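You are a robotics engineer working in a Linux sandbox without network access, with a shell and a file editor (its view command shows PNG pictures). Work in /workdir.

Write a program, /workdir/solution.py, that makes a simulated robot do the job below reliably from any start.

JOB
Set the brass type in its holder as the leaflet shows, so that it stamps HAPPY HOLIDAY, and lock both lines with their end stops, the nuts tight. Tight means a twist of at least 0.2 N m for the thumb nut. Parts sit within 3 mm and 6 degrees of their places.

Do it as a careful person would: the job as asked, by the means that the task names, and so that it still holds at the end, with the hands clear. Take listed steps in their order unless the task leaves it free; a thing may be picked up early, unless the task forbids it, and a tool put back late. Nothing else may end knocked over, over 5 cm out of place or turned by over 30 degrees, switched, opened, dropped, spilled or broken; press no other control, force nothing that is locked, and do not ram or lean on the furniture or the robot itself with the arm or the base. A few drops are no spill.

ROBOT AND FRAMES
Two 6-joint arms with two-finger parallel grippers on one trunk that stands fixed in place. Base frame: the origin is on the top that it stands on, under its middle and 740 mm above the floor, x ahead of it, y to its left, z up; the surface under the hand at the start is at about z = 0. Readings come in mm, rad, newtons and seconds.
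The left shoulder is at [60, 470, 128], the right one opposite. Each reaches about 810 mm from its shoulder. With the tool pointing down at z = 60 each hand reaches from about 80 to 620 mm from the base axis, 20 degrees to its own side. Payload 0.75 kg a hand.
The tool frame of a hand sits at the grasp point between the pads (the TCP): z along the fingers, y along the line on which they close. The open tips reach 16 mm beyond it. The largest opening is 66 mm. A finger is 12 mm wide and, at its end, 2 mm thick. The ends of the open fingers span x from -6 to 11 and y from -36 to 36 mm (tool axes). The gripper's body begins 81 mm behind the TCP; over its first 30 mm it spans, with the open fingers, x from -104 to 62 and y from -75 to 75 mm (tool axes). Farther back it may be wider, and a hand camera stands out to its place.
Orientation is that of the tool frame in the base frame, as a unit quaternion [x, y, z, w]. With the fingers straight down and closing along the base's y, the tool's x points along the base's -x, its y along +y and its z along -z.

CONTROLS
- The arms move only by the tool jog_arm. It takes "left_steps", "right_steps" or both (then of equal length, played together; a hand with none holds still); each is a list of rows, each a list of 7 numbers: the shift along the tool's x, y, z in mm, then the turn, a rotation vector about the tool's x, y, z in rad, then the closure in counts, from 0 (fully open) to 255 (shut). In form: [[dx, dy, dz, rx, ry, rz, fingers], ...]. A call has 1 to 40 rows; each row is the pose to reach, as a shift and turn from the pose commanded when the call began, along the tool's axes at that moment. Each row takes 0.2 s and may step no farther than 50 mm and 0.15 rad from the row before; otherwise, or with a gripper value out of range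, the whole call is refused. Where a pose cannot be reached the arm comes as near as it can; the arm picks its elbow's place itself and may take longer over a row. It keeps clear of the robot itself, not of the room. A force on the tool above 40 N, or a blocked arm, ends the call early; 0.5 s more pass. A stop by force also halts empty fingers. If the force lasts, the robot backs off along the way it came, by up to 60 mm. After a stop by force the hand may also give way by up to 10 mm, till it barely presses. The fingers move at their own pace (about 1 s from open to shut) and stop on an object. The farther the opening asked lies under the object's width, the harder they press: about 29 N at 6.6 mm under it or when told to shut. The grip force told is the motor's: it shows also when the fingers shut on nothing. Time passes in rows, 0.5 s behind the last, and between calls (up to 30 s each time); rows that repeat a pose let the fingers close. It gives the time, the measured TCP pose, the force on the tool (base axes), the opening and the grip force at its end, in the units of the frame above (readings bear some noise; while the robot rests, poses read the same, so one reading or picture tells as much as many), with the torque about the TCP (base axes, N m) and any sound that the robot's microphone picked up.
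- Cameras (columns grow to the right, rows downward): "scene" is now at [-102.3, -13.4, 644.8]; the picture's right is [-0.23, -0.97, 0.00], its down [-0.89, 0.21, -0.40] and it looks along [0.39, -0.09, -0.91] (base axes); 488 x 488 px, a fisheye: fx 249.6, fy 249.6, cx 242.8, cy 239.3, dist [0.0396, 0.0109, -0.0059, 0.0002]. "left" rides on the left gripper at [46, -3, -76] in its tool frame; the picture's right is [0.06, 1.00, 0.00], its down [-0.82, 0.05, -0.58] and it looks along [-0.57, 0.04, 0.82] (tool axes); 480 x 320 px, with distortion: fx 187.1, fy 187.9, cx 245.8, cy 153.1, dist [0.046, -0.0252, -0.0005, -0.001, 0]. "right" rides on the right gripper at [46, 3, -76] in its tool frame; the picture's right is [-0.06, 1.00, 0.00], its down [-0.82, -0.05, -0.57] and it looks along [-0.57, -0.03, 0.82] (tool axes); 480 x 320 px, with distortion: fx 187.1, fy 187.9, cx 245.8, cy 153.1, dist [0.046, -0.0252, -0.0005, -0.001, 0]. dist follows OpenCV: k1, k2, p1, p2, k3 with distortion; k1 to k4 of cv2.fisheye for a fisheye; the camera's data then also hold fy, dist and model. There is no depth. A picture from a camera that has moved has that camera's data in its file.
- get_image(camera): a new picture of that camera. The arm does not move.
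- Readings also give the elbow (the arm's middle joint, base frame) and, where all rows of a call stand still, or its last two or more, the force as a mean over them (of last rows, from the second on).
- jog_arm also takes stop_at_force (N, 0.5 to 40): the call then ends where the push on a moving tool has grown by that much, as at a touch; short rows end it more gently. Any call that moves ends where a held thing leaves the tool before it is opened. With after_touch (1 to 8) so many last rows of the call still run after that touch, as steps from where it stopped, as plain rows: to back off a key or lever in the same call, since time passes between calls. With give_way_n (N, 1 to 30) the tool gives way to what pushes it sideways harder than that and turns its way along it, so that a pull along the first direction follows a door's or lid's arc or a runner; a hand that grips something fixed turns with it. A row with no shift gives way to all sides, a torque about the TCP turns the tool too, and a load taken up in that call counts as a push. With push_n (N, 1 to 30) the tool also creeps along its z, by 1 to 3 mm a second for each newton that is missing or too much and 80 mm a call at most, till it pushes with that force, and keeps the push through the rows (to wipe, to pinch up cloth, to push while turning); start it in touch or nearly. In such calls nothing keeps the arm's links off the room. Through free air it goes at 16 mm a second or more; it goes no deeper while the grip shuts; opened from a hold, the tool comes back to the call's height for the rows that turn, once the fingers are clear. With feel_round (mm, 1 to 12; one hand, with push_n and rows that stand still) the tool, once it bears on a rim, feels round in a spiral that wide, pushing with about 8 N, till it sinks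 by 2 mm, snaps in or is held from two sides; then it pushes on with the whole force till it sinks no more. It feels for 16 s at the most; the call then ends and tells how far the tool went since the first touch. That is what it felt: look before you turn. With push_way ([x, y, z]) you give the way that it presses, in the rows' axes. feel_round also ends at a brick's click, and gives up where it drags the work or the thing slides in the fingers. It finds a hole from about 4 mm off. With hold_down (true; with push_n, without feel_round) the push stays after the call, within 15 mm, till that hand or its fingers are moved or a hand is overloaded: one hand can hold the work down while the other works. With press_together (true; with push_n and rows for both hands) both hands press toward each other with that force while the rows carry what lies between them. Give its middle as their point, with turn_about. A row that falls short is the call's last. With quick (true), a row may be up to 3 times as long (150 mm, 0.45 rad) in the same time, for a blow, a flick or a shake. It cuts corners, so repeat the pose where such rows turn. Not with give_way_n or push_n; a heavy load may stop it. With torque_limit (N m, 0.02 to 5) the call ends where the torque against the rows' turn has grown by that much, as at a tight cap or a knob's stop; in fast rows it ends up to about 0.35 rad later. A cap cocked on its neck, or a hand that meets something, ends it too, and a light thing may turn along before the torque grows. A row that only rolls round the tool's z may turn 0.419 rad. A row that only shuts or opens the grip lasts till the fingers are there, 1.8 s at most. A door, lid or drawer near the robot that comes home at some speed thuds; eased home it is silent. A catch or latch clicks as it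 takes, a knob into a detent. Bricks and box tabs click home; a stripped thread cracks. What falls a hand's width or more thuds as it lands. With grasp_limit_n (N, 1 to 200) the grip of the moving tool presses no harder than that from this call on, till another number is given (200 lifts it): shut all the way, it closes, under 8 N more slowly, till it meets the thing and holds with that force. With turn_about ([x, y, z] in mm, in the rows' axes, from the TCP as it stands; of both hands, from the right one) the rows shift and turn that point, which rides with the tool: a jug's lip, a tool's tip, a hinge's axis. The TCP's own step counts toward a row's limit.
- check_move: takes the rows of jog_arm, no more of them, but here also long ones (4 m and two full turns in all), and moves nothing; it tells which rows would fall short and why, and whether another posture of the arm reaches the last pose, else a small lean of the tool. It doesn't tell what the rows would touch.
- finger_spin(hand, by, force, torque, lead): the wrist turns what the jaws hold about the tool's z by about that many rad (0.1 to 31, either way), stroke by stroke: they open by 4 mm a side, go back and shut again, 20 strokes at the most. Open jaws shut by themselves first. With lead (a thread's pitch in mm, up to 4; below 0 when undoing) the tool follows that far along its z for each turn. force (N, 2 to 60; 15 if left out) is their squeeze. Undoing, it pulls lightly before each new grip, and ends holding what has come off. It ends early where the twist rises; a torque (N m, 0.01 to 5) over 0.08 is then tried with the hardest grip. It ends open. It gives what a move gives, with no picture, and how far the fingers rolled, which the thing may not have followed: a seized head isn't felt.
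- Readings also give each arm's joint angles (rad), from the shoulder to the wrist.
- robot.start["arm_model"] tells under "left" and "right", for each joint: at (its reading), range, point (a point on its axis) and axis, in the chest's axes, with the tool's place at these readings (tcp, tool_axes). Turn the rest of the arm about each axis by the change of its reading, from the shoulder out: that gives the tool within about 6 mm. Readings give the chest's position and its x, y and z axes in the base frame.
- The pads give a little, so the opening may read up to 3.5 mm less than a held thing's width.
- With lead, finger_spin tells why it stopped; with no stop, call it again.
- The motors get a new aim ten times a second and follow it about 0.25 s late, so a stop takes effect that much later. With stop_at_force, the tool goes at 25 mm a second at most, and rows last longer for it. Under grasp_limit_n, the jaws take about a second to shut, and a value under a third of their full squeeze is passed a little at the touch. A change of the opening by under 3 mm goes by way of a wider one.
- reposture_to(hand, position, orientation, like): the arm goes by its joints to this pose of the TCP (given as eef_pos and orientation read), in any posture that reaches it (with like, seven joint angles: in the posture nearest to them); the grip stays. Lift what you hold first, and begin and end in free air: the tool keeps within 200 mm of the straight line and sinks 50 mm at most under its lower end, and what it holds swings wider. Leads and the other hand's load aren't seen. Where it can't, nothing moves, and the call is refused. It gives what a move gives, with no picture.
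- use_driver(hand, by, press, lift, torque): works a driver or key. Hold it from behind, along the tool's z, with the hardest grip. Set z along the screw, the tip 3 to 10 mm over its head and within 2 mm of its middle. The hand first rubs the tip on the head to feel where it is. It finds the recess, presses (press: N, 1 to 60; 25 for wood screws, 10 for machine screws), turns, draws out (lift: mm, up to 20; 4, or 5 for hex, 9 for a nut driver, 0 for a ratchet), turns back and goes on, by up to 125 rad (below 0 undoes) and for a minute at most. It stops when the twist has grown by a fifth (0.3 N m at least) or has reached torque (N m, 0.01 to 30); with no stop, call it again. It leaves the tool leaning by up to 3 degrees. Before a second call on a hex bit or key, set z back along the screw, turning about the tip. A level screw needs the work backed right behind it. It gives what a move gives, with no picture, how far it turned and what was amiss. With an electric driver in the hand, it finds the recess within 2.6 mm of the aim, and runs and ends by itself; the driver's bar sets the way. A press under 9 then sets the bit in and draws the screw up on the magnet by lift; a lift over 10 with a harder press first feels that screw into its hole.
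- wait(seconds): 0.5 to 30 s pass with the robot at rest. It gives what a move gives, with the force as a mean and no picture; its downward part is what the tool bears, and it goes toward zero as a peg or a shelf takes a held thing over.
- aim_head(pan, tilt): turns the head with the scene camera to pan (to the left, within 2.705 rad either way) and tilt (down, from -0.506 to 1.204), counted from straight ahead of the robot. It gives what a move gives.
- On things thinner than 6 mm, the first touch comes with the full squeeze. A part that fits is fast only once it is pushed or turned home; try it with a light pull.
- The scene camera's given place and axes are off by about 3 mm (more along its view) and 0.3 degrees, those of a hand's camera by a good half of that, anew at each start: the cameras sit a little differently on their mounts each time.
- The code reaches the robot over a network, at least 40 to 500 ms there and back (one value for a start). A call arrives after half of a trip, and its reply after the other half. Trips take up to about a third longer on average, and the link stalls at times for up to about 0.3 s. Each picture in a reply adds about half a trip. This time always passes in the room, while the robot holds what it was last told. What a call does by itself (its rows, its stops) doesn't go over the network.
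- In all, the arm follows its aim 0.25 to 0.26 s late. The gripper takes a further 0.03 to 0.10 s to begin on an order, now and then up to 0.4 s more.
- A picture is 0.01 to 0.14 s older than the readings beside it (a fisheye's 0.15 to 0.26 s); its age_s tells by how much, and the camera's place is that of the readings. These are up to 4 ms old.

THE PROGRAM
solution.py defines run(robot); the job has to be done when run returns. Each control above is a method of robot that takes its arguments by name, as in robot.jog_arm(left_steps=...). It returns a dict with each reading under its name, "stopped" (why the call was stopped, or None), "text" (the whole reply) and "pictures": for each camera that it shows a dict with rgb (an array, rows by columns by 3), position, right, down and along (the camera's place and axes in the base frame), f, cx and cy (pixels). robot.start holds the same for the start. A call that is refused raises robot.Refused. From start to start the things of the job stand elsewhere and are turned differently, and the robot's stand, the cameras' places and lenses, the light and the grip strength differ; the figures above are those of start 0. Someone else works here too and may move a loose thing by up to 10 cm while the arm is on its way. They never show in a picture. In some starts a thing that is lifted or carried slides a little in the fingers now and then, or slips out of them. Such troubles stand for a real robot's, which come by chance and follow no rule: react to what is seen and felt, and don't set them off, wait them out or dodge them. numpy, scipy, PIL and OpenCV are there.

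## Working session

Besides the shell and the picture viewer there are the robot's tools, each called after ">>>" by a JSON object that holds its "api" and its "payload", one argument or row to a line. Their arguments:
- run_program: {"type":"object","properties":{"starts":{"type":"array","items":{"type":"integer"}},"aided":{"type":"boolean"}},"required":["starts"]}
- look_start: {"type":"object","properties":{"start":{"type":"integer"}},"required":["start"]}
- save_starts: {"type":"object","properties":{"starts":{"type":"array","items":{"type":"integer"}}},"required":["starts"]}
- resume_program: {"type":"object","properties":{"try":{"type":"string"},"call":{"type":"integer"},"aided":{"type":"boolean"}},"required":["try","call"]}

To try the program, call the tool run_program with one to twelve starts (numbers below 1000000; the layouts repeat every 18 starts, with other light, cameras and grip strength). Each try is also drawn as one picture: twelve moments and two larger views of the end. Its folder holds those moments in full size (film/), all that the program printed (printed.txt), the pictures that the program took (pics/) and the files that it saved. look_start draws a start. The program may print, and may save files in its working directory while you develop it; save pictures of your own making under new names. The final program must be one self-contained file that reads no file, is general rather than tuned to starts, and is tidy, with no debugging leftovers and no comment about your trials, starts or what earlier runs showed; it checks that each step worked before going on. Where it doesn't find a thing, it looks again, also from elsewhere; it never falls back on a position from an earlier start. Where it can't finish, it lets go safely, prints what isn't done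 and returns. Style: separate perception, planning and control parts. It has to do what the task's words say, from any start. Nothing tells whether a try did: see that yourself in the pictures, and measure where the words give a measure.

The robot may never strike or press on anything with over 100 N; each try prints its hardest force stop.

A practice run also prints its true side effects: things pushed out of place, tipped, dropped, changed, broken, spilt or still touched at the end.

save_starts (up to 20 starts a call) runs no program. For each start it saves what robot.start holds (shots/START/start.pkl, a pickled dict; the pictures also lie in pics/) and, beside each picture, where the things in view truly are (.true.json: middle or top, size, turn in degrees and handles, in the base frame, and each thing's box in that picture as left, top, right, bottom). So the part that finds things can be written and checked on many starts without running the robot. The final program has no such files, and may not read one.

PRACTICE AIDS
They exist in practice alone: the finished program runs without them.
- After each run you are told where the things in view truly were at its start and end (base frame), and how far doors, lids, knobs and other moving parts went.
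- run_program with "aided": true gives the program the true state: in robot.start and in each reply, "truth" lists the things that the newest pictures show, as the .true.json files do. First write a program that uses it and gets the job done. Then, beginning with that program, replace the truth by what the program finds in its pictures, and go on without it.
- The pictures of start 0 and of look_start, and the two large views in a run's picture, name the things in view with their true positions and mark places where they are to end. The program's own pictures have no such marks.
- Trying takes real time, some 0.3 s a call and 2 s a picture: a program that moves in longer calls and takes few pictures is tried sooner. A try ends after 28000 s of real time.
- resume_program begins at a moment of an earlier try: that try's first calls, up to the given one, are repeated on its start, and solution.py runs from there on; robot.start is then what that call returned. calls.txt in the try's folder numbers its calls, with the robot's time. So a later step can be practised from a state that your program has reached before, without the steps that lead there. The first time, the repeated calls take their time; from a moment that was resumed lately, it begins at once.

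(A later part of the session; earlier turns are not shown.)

```bash
cd /workdir; ls runs/003_start0 runs/003_start0/pics; cut -c1-400 runs/003_start0/printed.txt | head -70; cat runs/003_start0/calls.txt | cut -c1-200 | head -8
```

```text
runs/003_start0:
calls.txt
film
film.png
pics
printed.txt
solution.py

runs/003_start0/pics:
000_left.json
000_left.png
000_right.json
000_right.png
000_scene.json
000_scene.png
003_left.json
003_left.png
006_left.json
006_left.png
008_left.json
008_left.png
011_left.json
011_left.png
013_left.json
013_left.png
016_left.json
016_left.png
018_left.json
018_left.png
021_left.json
021_left.png
023_left.json
023_left.png
025_left.json
025_left.png
028_left.json
028_left.png
030_left.json
030_left.png
033_left.json
033_left.png
035_left.json
035_left.png
/workdir/runs/003_start0 ['.link', 'solution.py', 'printed.txt', 'pics'] True 2
['Refused', 'start']
right cmd [ 250. -350.  200.] err [ 0.9  1.8 -0.1] [ 0.3 -0.1  0.1] None [5.5, 4.1, 2.3] [] 2.7
time_s: 2.7
left_eef_pos: [329.6, 125.4, 264.4]
left_orientation: [0.002, 1.0, 0.007, -0.005]
left_contact_force: [-0.5, 1.2, -1.2]
left_mean force: [-0.82, 0.9, -1.26]
left_ft_torque: [-0.13, 0.0, -0.03]
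left_opening: 66.1
left_gripper_force: 0.0
left_joint angles: [0.908, 0.312, 0.0, 1.026, -0.002, 1.819, 0.902]
left_elbow: [153.4, 354.2, 393.9]
right_eef_pos: [250.9, -348.2, 199.9]
right_orientation: [-0.001, 1.0, 0.003, 0.001]
right_contact_force: [5.5, 4.1, 2.3]
right_mean force: [4.6, 2.88, 2.08]
right_ft_torque: [0.09, -0.15, 0.0]
right_opening: 66.1
right_gripper_force: 0.0
right_joint angles: [0.565, -0.438, 0.0, 2.093, 0.003, 1.482, 0.564]
right_elbow: [-3.5, -507.3, 427.2]
right joints allow a turn about the tool's z of: [2.443, -3.491]
chest position: [-0.1, 0.1, 128.0]
chest axes: [[1.0, 0.0, 0.0], [0.0, 1.0, 0.0], [0.0, 0.0, 1.0]]
head pan, tilt: [-0.229, 1.154]
dict_keys(['stopped', 'text', 'time_s', 'left_eef_pos', 'left_orientation', 'left_contact_force', 'left_mean force', 'left_ft_torque', 'left_opening', 'left_gripper_force', 'left_joint angles', 'left_elbow', 'right_eef_pos', 'right_orientation', 'right_contact_force', 'right_mean force', 'right_ft_torque', 'right_opening', 'right_gripper_force', 'right_joint angles', 'right_elbow', "right joints a
left cmd [230.  80. 150.] err [ 0.6 -0.8 -1. ] [0.6 0.  0. ] None [3.2, -7.7, 2.3] [] 5.0
left cmd [230.  80.  80.] err [ 1.  -1.1  5.2] [-0.3 -0.5 -0.1] None [1.1, -1.6, 3.8] [] 7.1
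left cmd [230. 130.  50.] err [-0.4  0.  -3. ] [0.8 0.1 0.2] None [4.7, -9.0, -0.2] [] 9.0
left cmd [230.  30.  50.] err [0.7 1.7 2. ] [ 0.2 -0.3 -0.1] None [-3.4, 10.4, -0.4] [] 11.2
left cmd [230.  80.  60.] err [ 0.6 -1.  -5.3] [ 0.7 -0.1 -0.1] None [4.0, -7.9, -2.4] [] 15.5
left cmd [230.  80.  60.] err [ 0.7  1.  -5.4] [0.9 0.1 0.3] None [0.5, -1.5, -2.5] [] 22.4
left cmd [230.  80.  80.] err [ 1.2 -2.1  4. ] [-0.5 -0.6 -0.5] None [1.2, -2.1, 4.0] [] 26.7
left cmd [330. 130. 150.] err [ 0.7 -0.6 -4.5] [0.8 0.3 0.1] None [5.4, -8.1, 0.0] [] 29.8
left cmd [380. 180. 120.] err [ 0.9 -1.  -1.8] [0.3 0.1 0.2] None [5.0, -6.9, 0.9] [] 31.9
left cmd [380.  80. 120.] err [-1.   1.4  1.3] [ 0.1 -0.1 -0.1] None [-4.6, 9.6, -2.7] [] 34.2
left cmd [380. -10. 120.] err [0.6 0.7 1.6] [ 0.2 -0.3  0. ] None [-6.8, 14.9, -3.0] [] 36.3
left cmd [400. 180. 190.] err [ 0.2 -1.1 -5.7] [0.5 0.5 0.2] None [6.4, -8.2, 1.2] [] 39.2
left cmd [400.  80. 190.] err [-1.5  0.5  0.7] [ 0.  -0.  -0.2] None [-5.9, 9.8, -4.9] [] 41.5
left cmd [400. -10. 190.] err [0.  0.8 0.9] [ 0.1 -0.   0. ] None [-3.9, 6.7, -1.5] [] 43.7
taken
dict_keys(['stopped', 'text', 'taken', 'truth', 'pictures'])
[{'name': 'brass star type', 'centre': [408.0, -264.0, 12.0], 'size': [14.0, 22.0, 23.0], 'yaw': -48.0, 'tilt': 0, 'foot_top_z': [0.0, 23.0]}, {'name': 'brass type letter h', 'centre': [292.0, 277.0, 17.0], 'size': [17.0, 22.0, 23.0], 'yaw': -44.0, 'tilt': 0, 'foot_top_z': [5.0, 28.0]}, {'name': 'brass type letter a', 'centre': [207.0, -121.0, 17.0], 'size': [18.0, 22.0, 23.0], 'yaw': -91.0, 'tilt
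time_s: 45.4
left_eef_pos: [400.1, -9.3, 191.2]
left_orientation: [0.0, 0.985, 0.001, 0.174]
left_contact_force: [-2.9, 5.7, -1.3]
left_ft_torque: [-0.2, -0.06, -0.08]
left_opening: 66.1
left_gripper_force: 0.1
left_joint angles: [1.056, 0.911, 0.0, 0.269, -0.311, 1.775, 0.963]
left_elbow: [192.7, 232.0, 268.4]
right_eef_pos: [249.1, -349.6, 199.2]
right_orientation: [0.0, 1.0, 0.002, -0.001]
right_contact_force: [-0.2, 0.6, 0.0]
right_ft_torque: [0.01, -0.01, -0.01]
right_opening: 66.1
right_gripper_force: 0.0
right_joint angles: [0.562, -0.443, 0.0, 2.1, 0.005, 1.485, 0.562]
right_elbow: [-2.3, -509.4, 425.7]
chest position: [-0.1, 0.1, 128.0]
chest axes: [[1.0, 0.0, 0.0], [0.0, 1.0, 0.0], [0.0, 0.0, 1.0]]
head pan, tilt: [-0.002, 0.998] []
1 2.7 s jog_arm
2 5.0 s jog_arm
3 5.2 s get_image
4 7.1 s jog_arm
5 7.3 s get_image
6 9.0 s jog_arm
7 9.2 s get_image
8 11.2 s jog_arm
```

```bash
cd /workdir; cat > mont.py <<'EOF'
import sys, cv2, numpy as np
# usage: mont.py out cols scale [flip] files...
out, cols, sc = sys.argv[1], int(sys.argv[2]), float(sys.argv[3]); fs = sys.argv[4:]
flip = fs[0]=='flip'
if flip: fs=fs[1:]
ims=[]
for f in fs:
    im=cv2.imread(f)
    if flip: im=im[::-1,::-1].copy()
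    im=cv2.resize(im,None,fx=sc,fy=sc,interpolation=cv2.INTER_CUBIC if sc>1 else cv2.INTER_AREA)
    cv2.putText(im,f.split('/')[-1][:-4],(5,20),0,0.6,(0,0,255),2); ims.append(im)
H=max(i.shape[0] for i in ims); W=max(i.shape[1] for i in ims)
ims=[np.pad(i,((0,H-i.shape[0]),(0,W-i.shape[1]),(0,0))) for i in ims]
while len(ims)%cols: ims.append(np.zeros_like(ims[0]))
cv2.imwrite(out,np.vstack([np.hstack(ims[i:i+cols]) for i in range(0,len(ims),cols)]))
EOF
P=runs/003_start0/pics; python3 mont.py v/a.png 2 2 flip $P/006_left.png $P/008_left.png $P/011_left.png $P/013_left.png;  python3 mont.py v/b.png 2 2 flip $P/025_left.png $P/028_left.png $P/030_left.png $P/035_left.png
```

```text
(no output)
```

View /workdir/v/a.png

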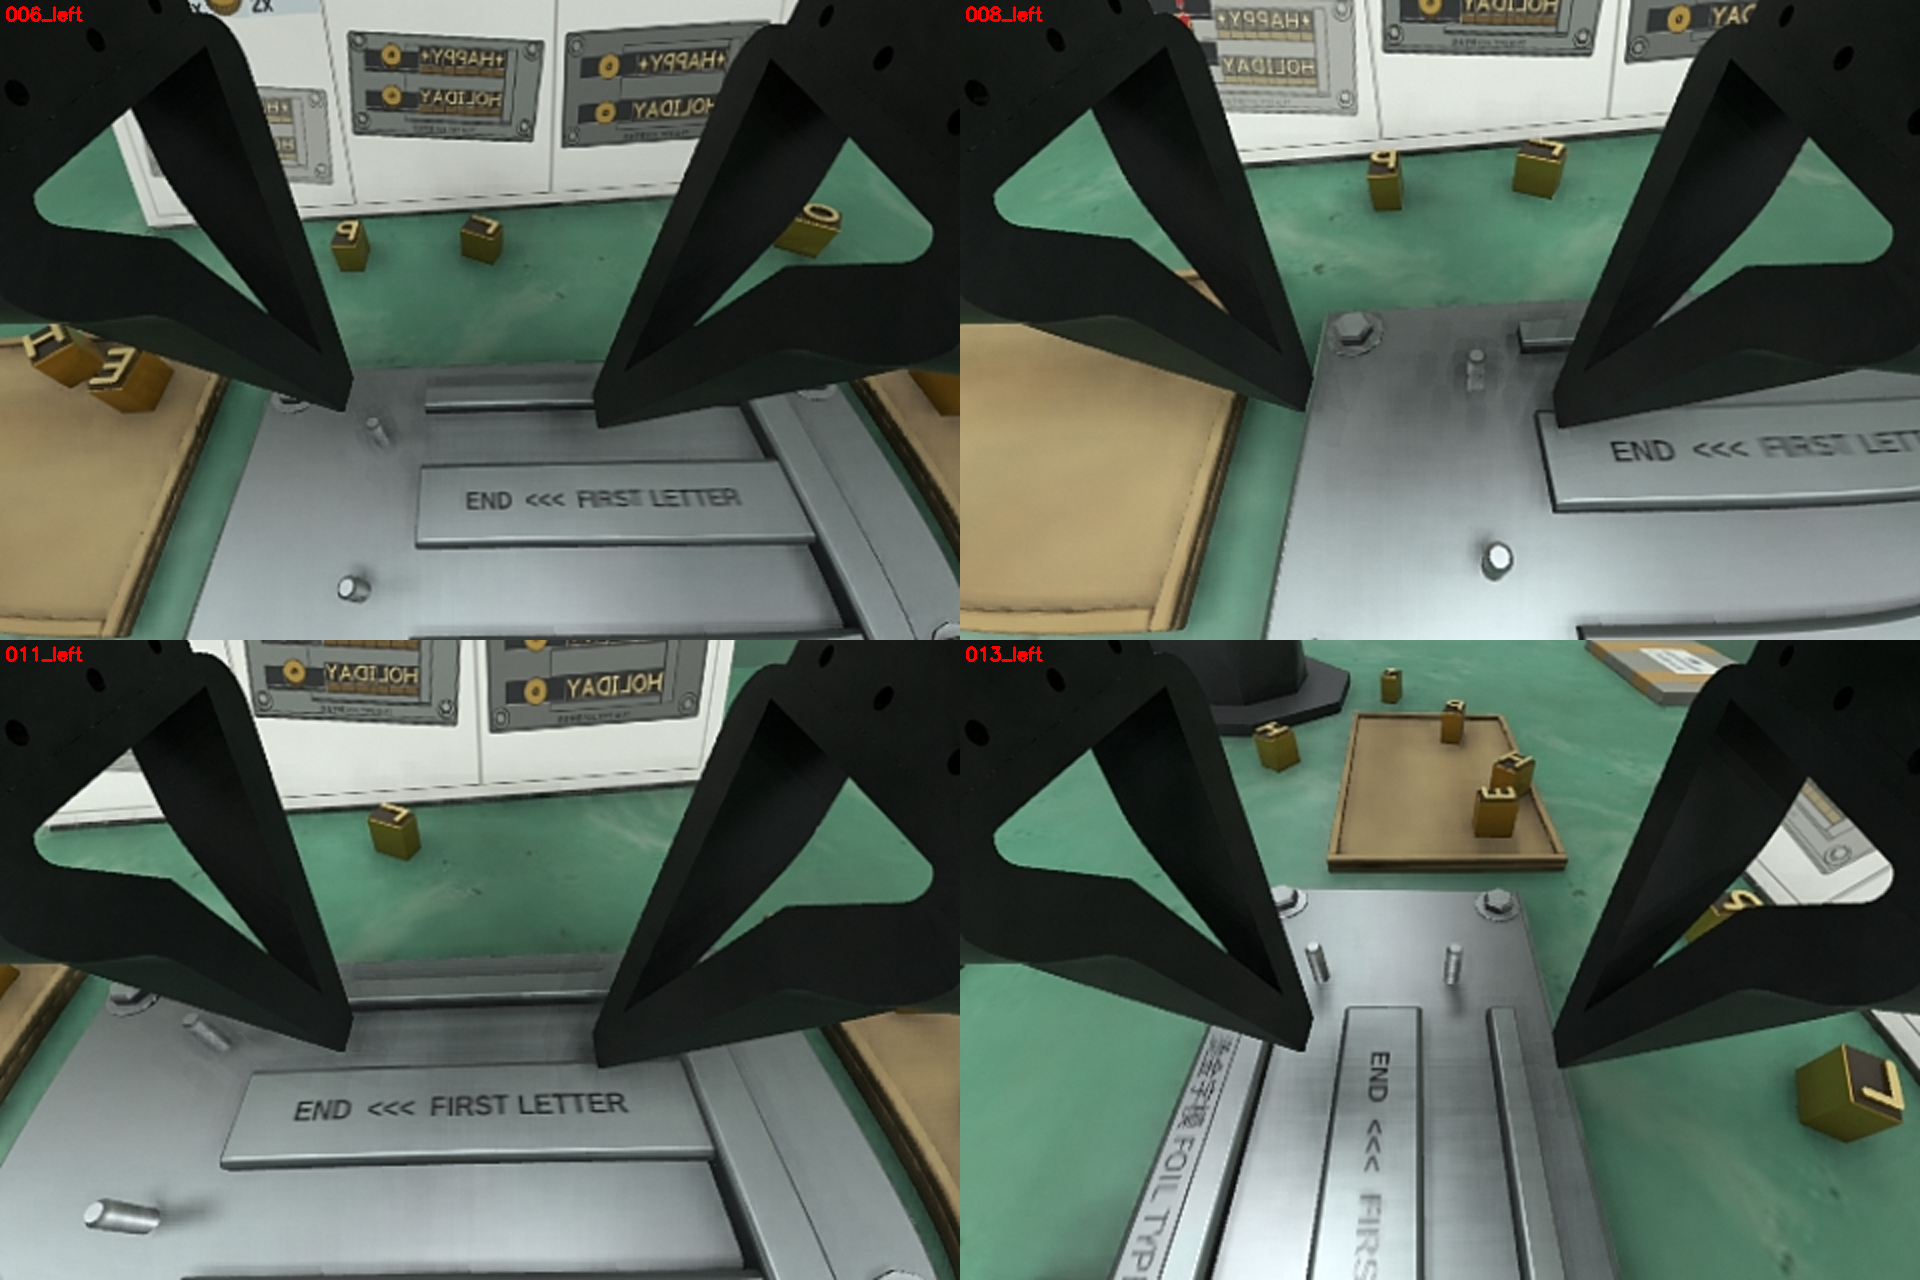

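View /workdir/v/b.png

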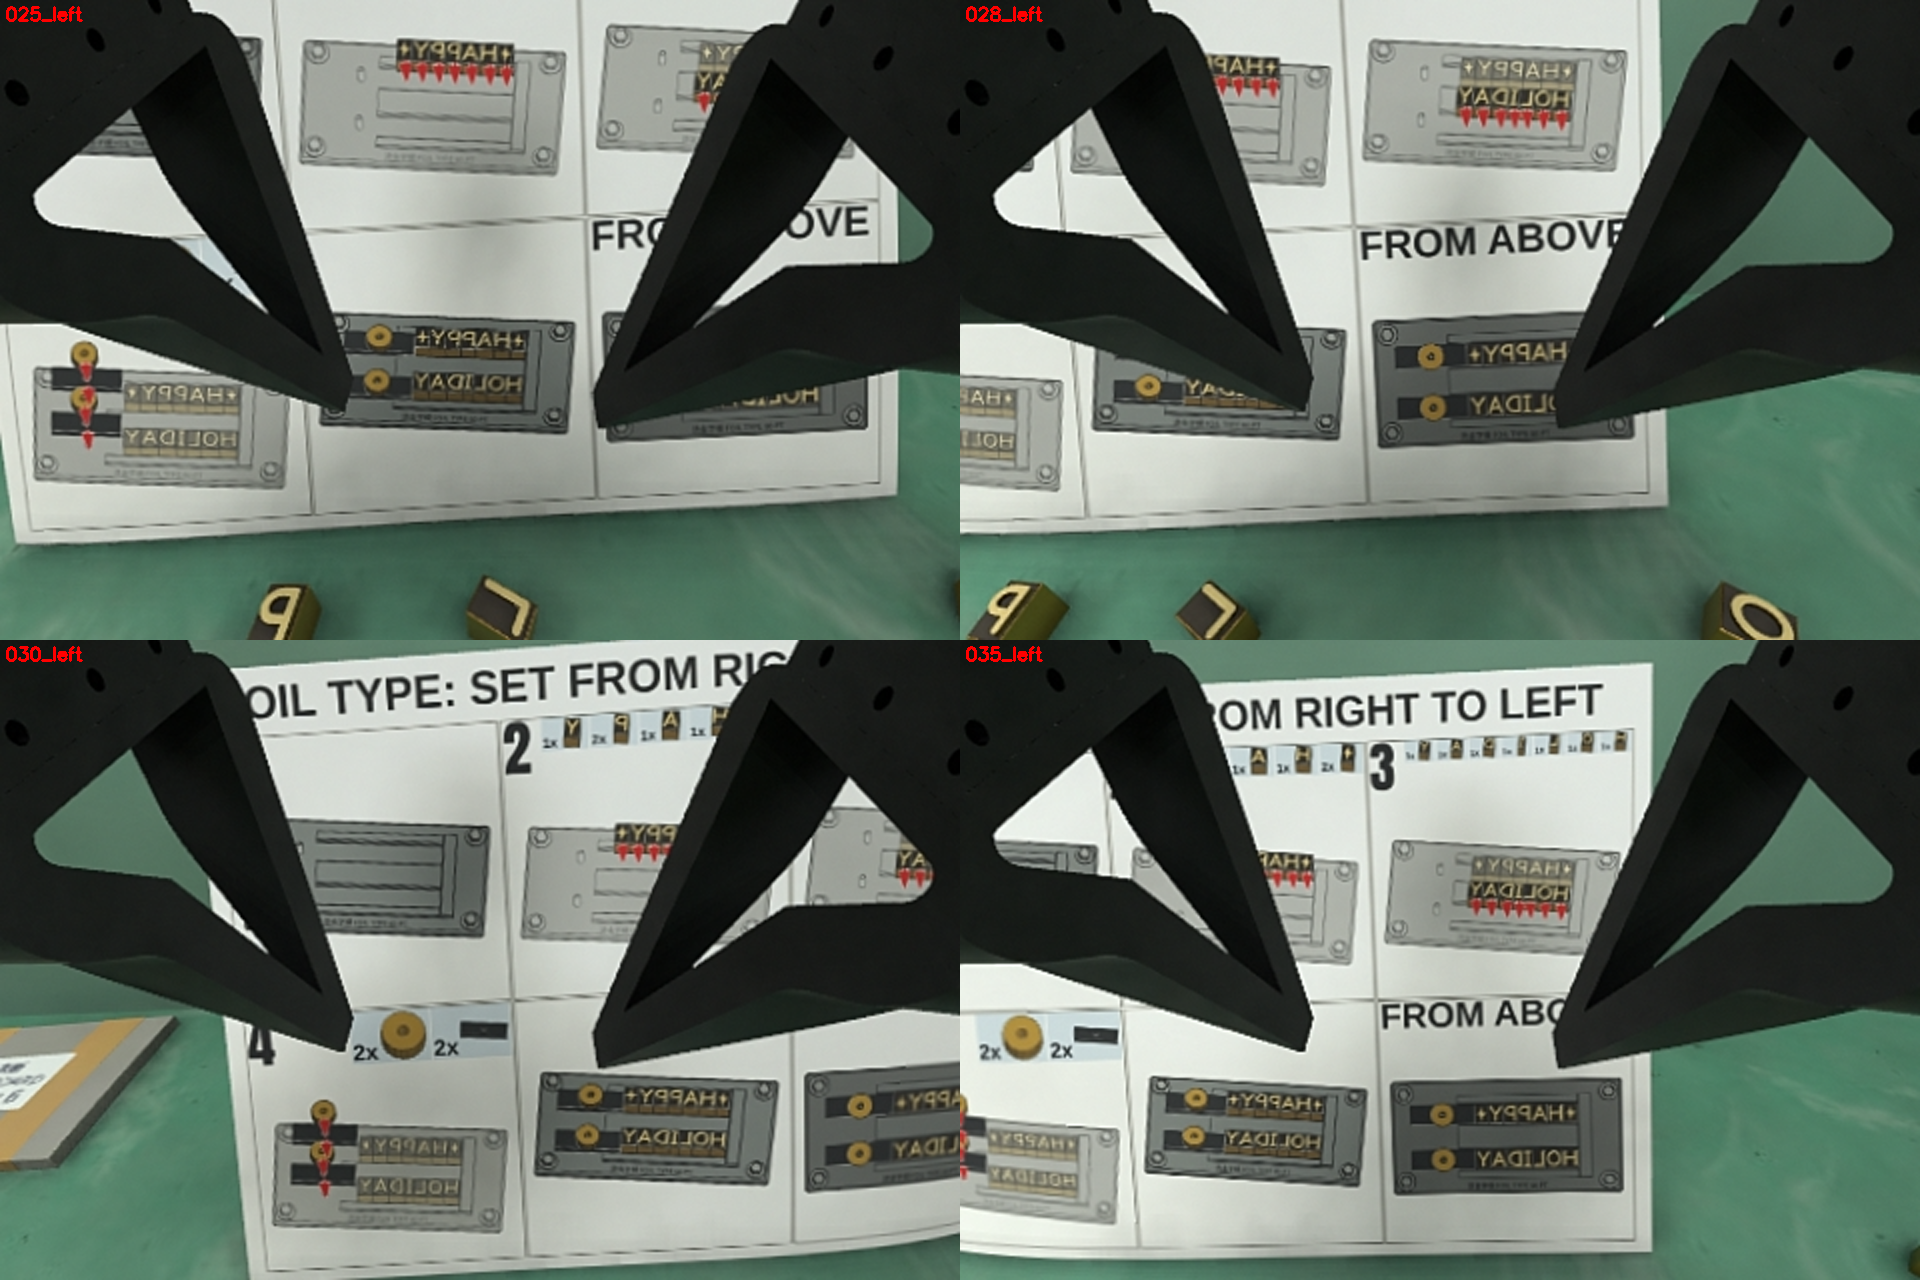

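```bash
cd /workdir
cat > explore.py <<'EOF'
import numpy as np, os, sys, pickle
from scipy.spatial.transform import Rotation as Rot

def down(yaw=0.0, pitch=0.0):
    return Rot.from_euler('z', yaw, degrees=True).as_matrix() @ Rot.from_euler('y', pitch, degrees=True).as_matrix() @ np.diag([-1.,1,-1])
LOG=[]
class Arm:
    def __init__(s, robot, side):
        s.r, s.side = robot, side
        s.p = np.array(robot.start[side+'_eef_pos'], float)
        s.R = Rot.from_quat(robot.start[side+'_orientation']).as_matrix()
        s.g = 0; s.rep = robot.start
    def go(s, p, R, hold=2, quiet=True, **kw):
        d = s.R.T @ (np.array(p, float)-s.p); w = Rot.from_matrix(s.R.T @ R).as_rotvec()
        n = int(max(1, np.ceil(np.linalg.norm(d)/30), np.ceil(np.linalg.norm(w)/0.12)))
        rows = [[*(d*k/n), *(w*k/n), s.g] for k in range(1, n+1)]
        rows += [rows[-1]]*hold
        rep = s.r.jog_arm(**{s.side+'_steps': [[float(x) for x in r] for r in rows]}, **kw)
        s.p, s.R = np.array(p, float), R
        m = np.array(rep[s.side+'_eef_pos']); Rm = Rot.from_quat(rep[s.side+'_orientation']).as_matrix()
        if not quiet or rep['stopped'] or np.linalg.norm(m-s.p)>12:
            print(s.side, 'cmd', s.p, 'err', (m-s.p).round(1), np.degrees(Rot.from_matrix(Rm @ R.T).as_rotvec()).round(1), rep['stopped'], rep[s.side+'_contact_force'], rep['time_s'])
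        s.rep = rep
        LOG.append(dict(kind='move', side=s.side, p=s.p.copy(), R=s.R.copy(), rep={k:v for k,v in rep.items() if k not in('truth',)}))
        return rep
    def pic(s, tag=''):
        rep = s.r.get_image(camera=s.side)
        LOG.append(dict(kind='pic', side=s.side, tag=tag, pic=rep['pictures'][s.side], rep={k:v for k,v in s.rep.items() if k not in('truth','pictures')}, truth=rep.get('truth')))
def save(robot):
    pickle.dump(dict(start=robot.start, log=LOG), open('log.pkl','wb'))
EOF
cat > solution.py <<'EOF'
import sys; sys.path.insert(0,'/workdir')
from explore import *
def run(robot):
    L, R = Arm(robot,'left'), Arm(robot,'right')
    T = [t['centre'] for t in robot.start['truth']]
    R.go([250,-350,200], down(0))
    def views(A, x, y, yaws, base=0):
        for yaw, z, pitch, back in yaws:
            c, s = np.cos(np.radians(yaw)), np.sin(np.radians(yaw))
            A.go([x+back*c, y+back*s, z+base], down(yaw, pitch)); A.pic(f'{x},{y}')
    for (x,y) in [(292,277),(285,238),(259,367),(132,325),(30,132),(143,19)]:
        L.go([x,y,110], L.R)
        views(L, x, y, [(0,110,0,10),(0,55,0,18),(-60,55,20,10),(-110,70,0,10)])
        L.go([x,y,110], down(-40))
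    for (x,y) in [(370,155),(371,74)]:
        L.go([x-30,y,110], down(-70))
        views(L, x-10, y, [(-90,100,0,10),(-90,50,0,18),(-70,50,20,10)])
        L.go([x-30,y,110], down(-70))
    for yaw in (-90, 0, 90):
        for (x,y,z) in [(230,130,120),(255,80,120),(205,30,120),(255,10,60),(205,60,60),(255,130,60),(205,150,60)]:
            L.go([x,y,z], down(yaw)); L.pic('holder')
    L.go([200,150,120], down(0)); L.go([200,330,200], down(0))
    for (x,y) in [(408,-264),(368,-116),(263,-122),(262,-218),(206,-169),(20,-237)]:
        R.go([x-10,y,110], R.R)
        views(R, x, y, [(30,110,0,10),(30,55,0,18),(70,55,20,10),(110,70,0,10)])
        R.go([x-10,y,110], down(60))
    save(robot)
EOF
```

```text
(no output)
```

>>> {"api": "run_program", "payload": {
  "starts": [0],
  "aided": true
}}

```text
start 0: the program ran to its end; ended at 269 s after 181 calls; force stops 0; side effects: none; picture: runs/004_start0/film.png
truly, at the start (base frame, mm): brass star type middle [408.0, -264.0, 12.0], turned -48.0 degrees; brass type letter h middle [292.0, 277.0, 17.0], turned -44.0 degrees; brass type letter a middle [207.0, -121.0, 17.0], turned -91.0 degrees; brass type letter p middle [259.0, 367.0, 17.0], turned -12.0 degrees; brass type letter p middle [370.0, 155.0, 12.0], turned -92.0 degrees; brass type letter y middle [206.0, -217.0, 17.0], turned -91.0 degrees; brass star type middle [207.0, 469.0, 12.0], turned 166.0 degrees; brass type letter h middle [132.0, 325.0, 12.0], turned 146.0 degrees; brass type letter o middle [368.0, -116.0, 12.0], turned 147.0 degrees; brass type letter l middle [371.0, 74.0, 12.0], turned -29.0 degrees; brass type letter i middle [20.0, -237.0, 12.0], turned 15.0 degrees; brass type letter d middle [143.0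, 19.0, 12.0], turned -94.0 degrees; brass type letter a middle [263.0, -122.0, 17.0], turned -91.0 degrees; brass type letter y middle [262.0, -218.0, 17.0], turned -91.0 degrees; end stop middle [-48.0, 94.0, 5.0], turned 48.0 degrees; end stop middle [-53.0, -105.0, 5.0], turned 21.0 degrees
truly, at the end (base frame, mm): brass star type middle [408.0, -264.0, 12.0], turned -48.0 degrees; brass type letter h middle [292.0, 277.0, 17.0], turned -44.0 degrees; brass type letter a middle [207.0, -121.0, 17.0], turned -91.0 degrees; brass type letter p middle [259.0, 367.0, 17.0], turned -12.0 degrees; brass type letter p middle [370.0, 155.0, 12.0], turned -92.0 degrees; brass type letter y middle [206.0, -217.0, 17.0], turned -91.0 degrees; brass star type middle [207.0, 469.0, 12.0], turned 166.0 degrees; brass type letter h middle [132.0, 325.0, 12.0], turned 146.0 degrees; brass type letter o middle [368.0, -116.0, 12.0], turned 147.0 degrees; brass type letter l middle [371.0, 74.0, 12.0], turned -29.0 degrees; brass type letter i middle [20.0, -237.0, 12.0], turned 15.0 degrees; brass type letter d middle [142.0, 21.0, 12.0], turned -95.0 degrees; brass type letter a middle [263.0, -122.0, 17.0], turned -91.0 degrees; brass type letter y middle [262.0, -218.0, 17.0], turned -91.0 degrees; end stop middle [-48.0, 94.0, 5.0], turned 48.0 degrees; end stop middle [-53.0, -105.0, 5.0], turned 21.0 degrees
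] 115.2
left cmd [361.  64. 100.] err [ 5.5 54.9 -5.6] [4.  0.2 9.9] None [-6.8, 7.9, -2.8] 116.9
left cmd [361.  56.  50.] err [10.  57.2 -1.3] [ 3.5 -0.1 10. ] None [2.4, -1.9, 3.3] 118.8
left cmd [364.42020143  64.60307379  50.        ] err [ 5.6 58.3 -5. ] [3.6 0.3 9.7] None [-8.7, 10.8, 0.4] 121.3
left cmd [341.  74. 110.] err [  7.1  51.  -12.6] [5.  0.9 9.7] None [7.7, -9.3, 1.3] 123.5
left cmd [230. 130. 120.] err [ 0.3 29.5 -5.1] [4.5 0.4 9.9] None [5.4, -8.4, -1.4] 125.6
left cmd [255.  80. 120.] err [ 4.  36.3 -3.9] [4.1 0.2 9.9] None [-4.8, 7.5, -1.3] 127.6
left cmd [205.  30. 120.] err [16.  29.3 -8. ] [ 4.1 -0.1  9.7] None [-4.2, 8.7, -1.2] 129.6
left cmd [255.  10.  60.] err [15.6 42.8 -8.9] [ 4.5  0.3 10. ] None [-4.4, 8.8, 0.9] 131.8
left cmd [205.  60.  60.] err [ 11.6  30.6 -11.8] [5.  0.2 9.7] None [4.4, -10.7, -1.9] 133.9
left cmd [255. 130.  60.] err [-2.3 37.2 -4.6] [ 4.5  0.5 10. ] None [5.2, -7.4, -0.4] 136.0
left cmd [205. 150.  60.] err [-2.9 28.8 -2.9] [4.6 0.1 9.7] None [3.8, -7.6, -0.7] 137.9
left cmd [230. 130. 120.] err [-3.  31.4 -5.4] [4.5 0.2 9.5] None [-1.7, 3.9, -2.0] 142.2
left cmd [255.  80. 120.] err [ 4.7 35.9 -5.4] [3.9 0.  9.8] None [-4.6, 7.2, -1.4] 144.1
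left cmd [205.  30. 120.] err [15.8 29.  -8.8] [ 4.  -0.2  9.6] None [-4.0, 9.8, -1.8] 146.2
left cmd [255.  10.  60.] err [16.2 41.1 -9.3] [4.4 0.2 9.8] None [-4.6, 7.3, 0.4] 148.3
left cmd [205.  60.  60.] err [ 11.5  31.3 -12.8] [4.9 0.1 9.6] None [3.8, -9.0, -0.3] 150.4
left cmd [255. 130.  60.] err [-2.7 37.9 -5.5] [4.6 0.3 9.9] None [4.3, -7.8, -1.2] 152.5
left cmd [205. 150.  60.] err [-3.8 29.7 -3. ] [4.5 0.  9.6] None [4.4, -8.3, -1.3] 154.6
left cmd [230. 130. 120.] err [-2.9 31.2 -4.6] [4.5 0.2 9.5] None [-0.1, 1.2, -1.9] 158.9
left cmd [255.  80. 120.] err [ 4.6 36.2 -4.7] [ 3.9 -0.   9.9] None [-4.1, 7.4, -3.1] 160.9
left cmd [205.  30. 120.] err [15.8 29.1 -7.7] [ 4.1 -0.2  9.7] None [-2.5, 9.3, -2.3] 163.0
left cmd [255.  10.  60.] err [15.9 42.9 -9.6] [ 4.4  0.3 10. ] None [-4.7, 9.2, 0.2] 165.1
left cmd [205.  60.  60.] err [ 11.7  31.4 -12.7] [4.9 0.2 9.7] None [3.5, -10.7, -2.8] 167.1
left cmd [255. 130.  60.] err [-2.5 38.1 -5.8] [4.5 0.5 9.9] None [4.8, -6.8, -1.8] 169.2
left cmd [205. 150.  60.] err [-4.  29.2 -2.8] [4.5 0.1 9.7] None [3.5, -7.1, -1.5] 171.1
left cmd [200. 150. 120.] err [-4.4 27.  -7.4] [ 4.8  0.5 10.4] None [0.9, -0.7, -5.1] 175.4
left cmd [200. 330. 200.] err [-33.7  12.7  13.3] [3.3 0.1 9.9] None [2.4, -4.2, 2.4] 177.9
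```

```bash
cd /workdir; head -8 runs/004_start0/printed.txt; tail -3 runs/004_start0/printed.txt; python3 -c "
import pickle, numpy as np
L=pickle.load(open('runs/004_start0/log.pkl','rb'))['log']
k=0
for e in L:
    if e['kind']=='move':
        r=e['rep']; err=np.array(r[e['side']+'_eef_pos'])-e['p']
        extra=[l for l in r['text'].split('\n') if not l.startswith(('left_','right_','chest','head','time','left joints','right joints'))]
        if extra: print(k,e['p'],err.round(1),extra, r[e['side']+'_joint angles'])
    k+=1
"
ls runs/004_start0/pics/*.png | wc -l
```

```text
left cmd [143.  19. 110.] err [18.1 20.5 -8.9] [4.  0.1 9.8] None [-3.1, 9.9, -1.6] 87.8
left cmd [153.  19. 110.] err [17.6 21.3 -9. ] [ 4.  -0.1  9.6] None [-0.5, 3.3, -0.2] 90.2
left cmd [161.  19.  55.] err [17.6 22.5 -5.5] [ 3.2 -0.2  9.8] None [0.7, -1.3, 3.6] 92.0
left cmd [148.          10.33974596  55.        ] err [21.9 24.4 -9.3] [ 4.1 -0.4 10.3] None [-4.0, 11.4, -0.2] 95.5
left cmd [139.57979857   9.60307379  70.        ] err [ 21.6  20.5 -18.7] [ 5.1  0.1 10.2] None [4.0, -11.6, -1.0] 98.6
left cmd [143.  19. 110.] err [ 17.4  20.  -21.6] [5.8 0.1 9.2] None [0.1, -2.4, -4.6] 102.3
left cmd [340. 155. 110.] err [-7.6 47.5 -2.5] [4.4 0.7 9.8] None [5.8, -6.8, 0.3] 105.0
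left cmd [360. 145. 100.] err [-9.1 54.1 -0.1] [4.  0.6 9.6] None [-5.3, 4.2, -0.1] 106.8
left cmd [205. 150.  60.] err [-4.  29.2 -2.8] [4.5 0.1 9.7] None [3.5, -7.1, -1.5] 171.1
left cmd [200. 150. 120.] err [-4.4 27.  -7.4] [ 4.8  0.5 10.4] None [0.9, -0.7, -5.1] 175.4
left cmd [200. 330. 200.] err [-33.7  12.7  13.3] [3.3 0.1 9.9] None [2.4, -4.2, 2.4] 177.9
48 [ 26.57979857 122.60307379  70.        ] [ 7.7 -1.  -7.2] ["left hand out of reach, approached as far as the arm can: row 7 (row 7: the arm would meet the robot's body; short by 1.0 mm and 0.07 rad)"] [1.641, 0.166, 0.0, 1.939, 0.005, 1.124, -0.073]
78
```

```bash
cd /workdir; cat > geo.py <<'EOF'
import numpy as np, cv2, pickle
from scipy.spatial.transform import Rotation as Rot
class Cam:
    def __init__(s, d):
        s.p=np.array(d['position'],float)
        R=np.array([d['right'],d['down'],d['along']],float).T
        U,_,V=np.linalg.svd(R); s.R=U@V
        s.f=np.array([d['f'],d.get('fy',d['f'])]); s.c=np.array([d['cx'],d['cy']]); s.k=np.array(d['dist']); s.fish=d['model']=='fisheye'
        s.rgb=d.get('rgb')
    def proj_c(s,Q):
        if s.fish:
            r=np.hypot(Q[...,0],Q[...,1])+1e-12; t=np.arctan2(r,Q[...,2]); t2=t*t
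            td=t*(1+t2*(s.k[0]+t2*(s.k[1]+t2*(s.k[2]+t2*s.k[3]))))
            return Q[...,:2]*(td/r)[...,None]*s.f+s.c
        z=np.maximum(Q[...,2],1e-3); x=Q[...,0]/z; y=Q[...,1]/z; r2=x*x+y*y; bad=r2>3.0; r2=np.minimum(r2,3.0)
        k1,k2,p1,p2,k3=s.k; g=1+r2*(k1+r2*(k2+r2*k3))
        u=x*g+2*p1*x*y+p2*(r2+2*x*x); v=y*g+p1*(r2+2*y*y)+2*p2*x*y
        out=np.stack([u,v],-1)*s.f+s.c
        out[bad]=-1000
        return out
    def proj(s,P): return s.proj_c((np.asarray(P,float)-s.p)@s.R)
    def ray_c(s,uv):
        uv=np.asarray(uv,float).reshape(-1,1,2); K=np.array([[s.f[0],0,s.c[0]],[0,s.f[1],s.c[1]],[0,0,1]])
        n=(cv2.fisheye.undistortPoints(uv,K,s.k) if s.fish else cv2.undistortPointsIter(uv,K,s.k,None,None,(3,30,1e-6))).reshape(-1,2)
        return np.c_[n,np.ones(len(n))]
    def onplane(s,uv,z):
        d=s.ray_c(uv)@s.R.T
        return s.p+d*((z-s.p[2])/d[:,2])[:,None]
    def rect(s,cx,cy,z,yaw,w,h,res,img=None):
        """top view; picture's right = direction yaw, up = yaw+90"""
        a=(np.arange(int(w/res))+.5)*res-w/2; b=h/2-(np.arange(int(h/res))+.5)*res
        A,B=np.meshgrid(a,b); c,sn=np.cos(yaw),np.sin(yaw)
        P=np.stack([cx+c*A-sn*B,cy+sn*A+c*B,np.full_like(A,z)],-1)
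        uv=s.proj(P).astype(np.float32)
        return cv2.remap(s.rgb if img is None else img,uv[...,0],uv[...,1],cv2.INTER_CUBIC)
def load(run):
    d=pickle.load(open(f'runs/{run}/log.pkl','rb')); return d['start'],d['log']
EOF
python3 -c "
from geo import *
st,L=load('004_start0')
P=[e for e in L if e['kind']=='pic']
print(len(P))
ims=[]
T=st['truth']
for i,e in enumerate(P):
    if e['tag']=='holder' or i%4 not in (1,2) and not (24<=i<30) and i<51: continue
    if i>=51 and (i-51)%4 not in (1,2): continue
    x,y=map(float,e['tag'].split(','))
    t=[t for t in T if abs(t['centre'][0]-x)<2 and abs(t['centre'][1]-y)<2]
    yaw=np.radians(t[0]['yaw'] if t else -90); z=t[0]['foot_top_z'][1] if t else 28
    if (x,y)==(30,132): z=12
    im=Cam(e['pic']).rect(x,y,z,yaw,56,56,0.2); cv2.putText(im,str(i),(5,20),0,0.6,(255,0,0),2); ims.append(im)
while len(ims)%7: ims.append(ims[0]*0)
cv2.imwrite('v/a.png',np.vstack([np.hstack(ims[i:i+7]) for i in range(0,len(ims),7)])[...,::-1])
"
```

```text
75
```

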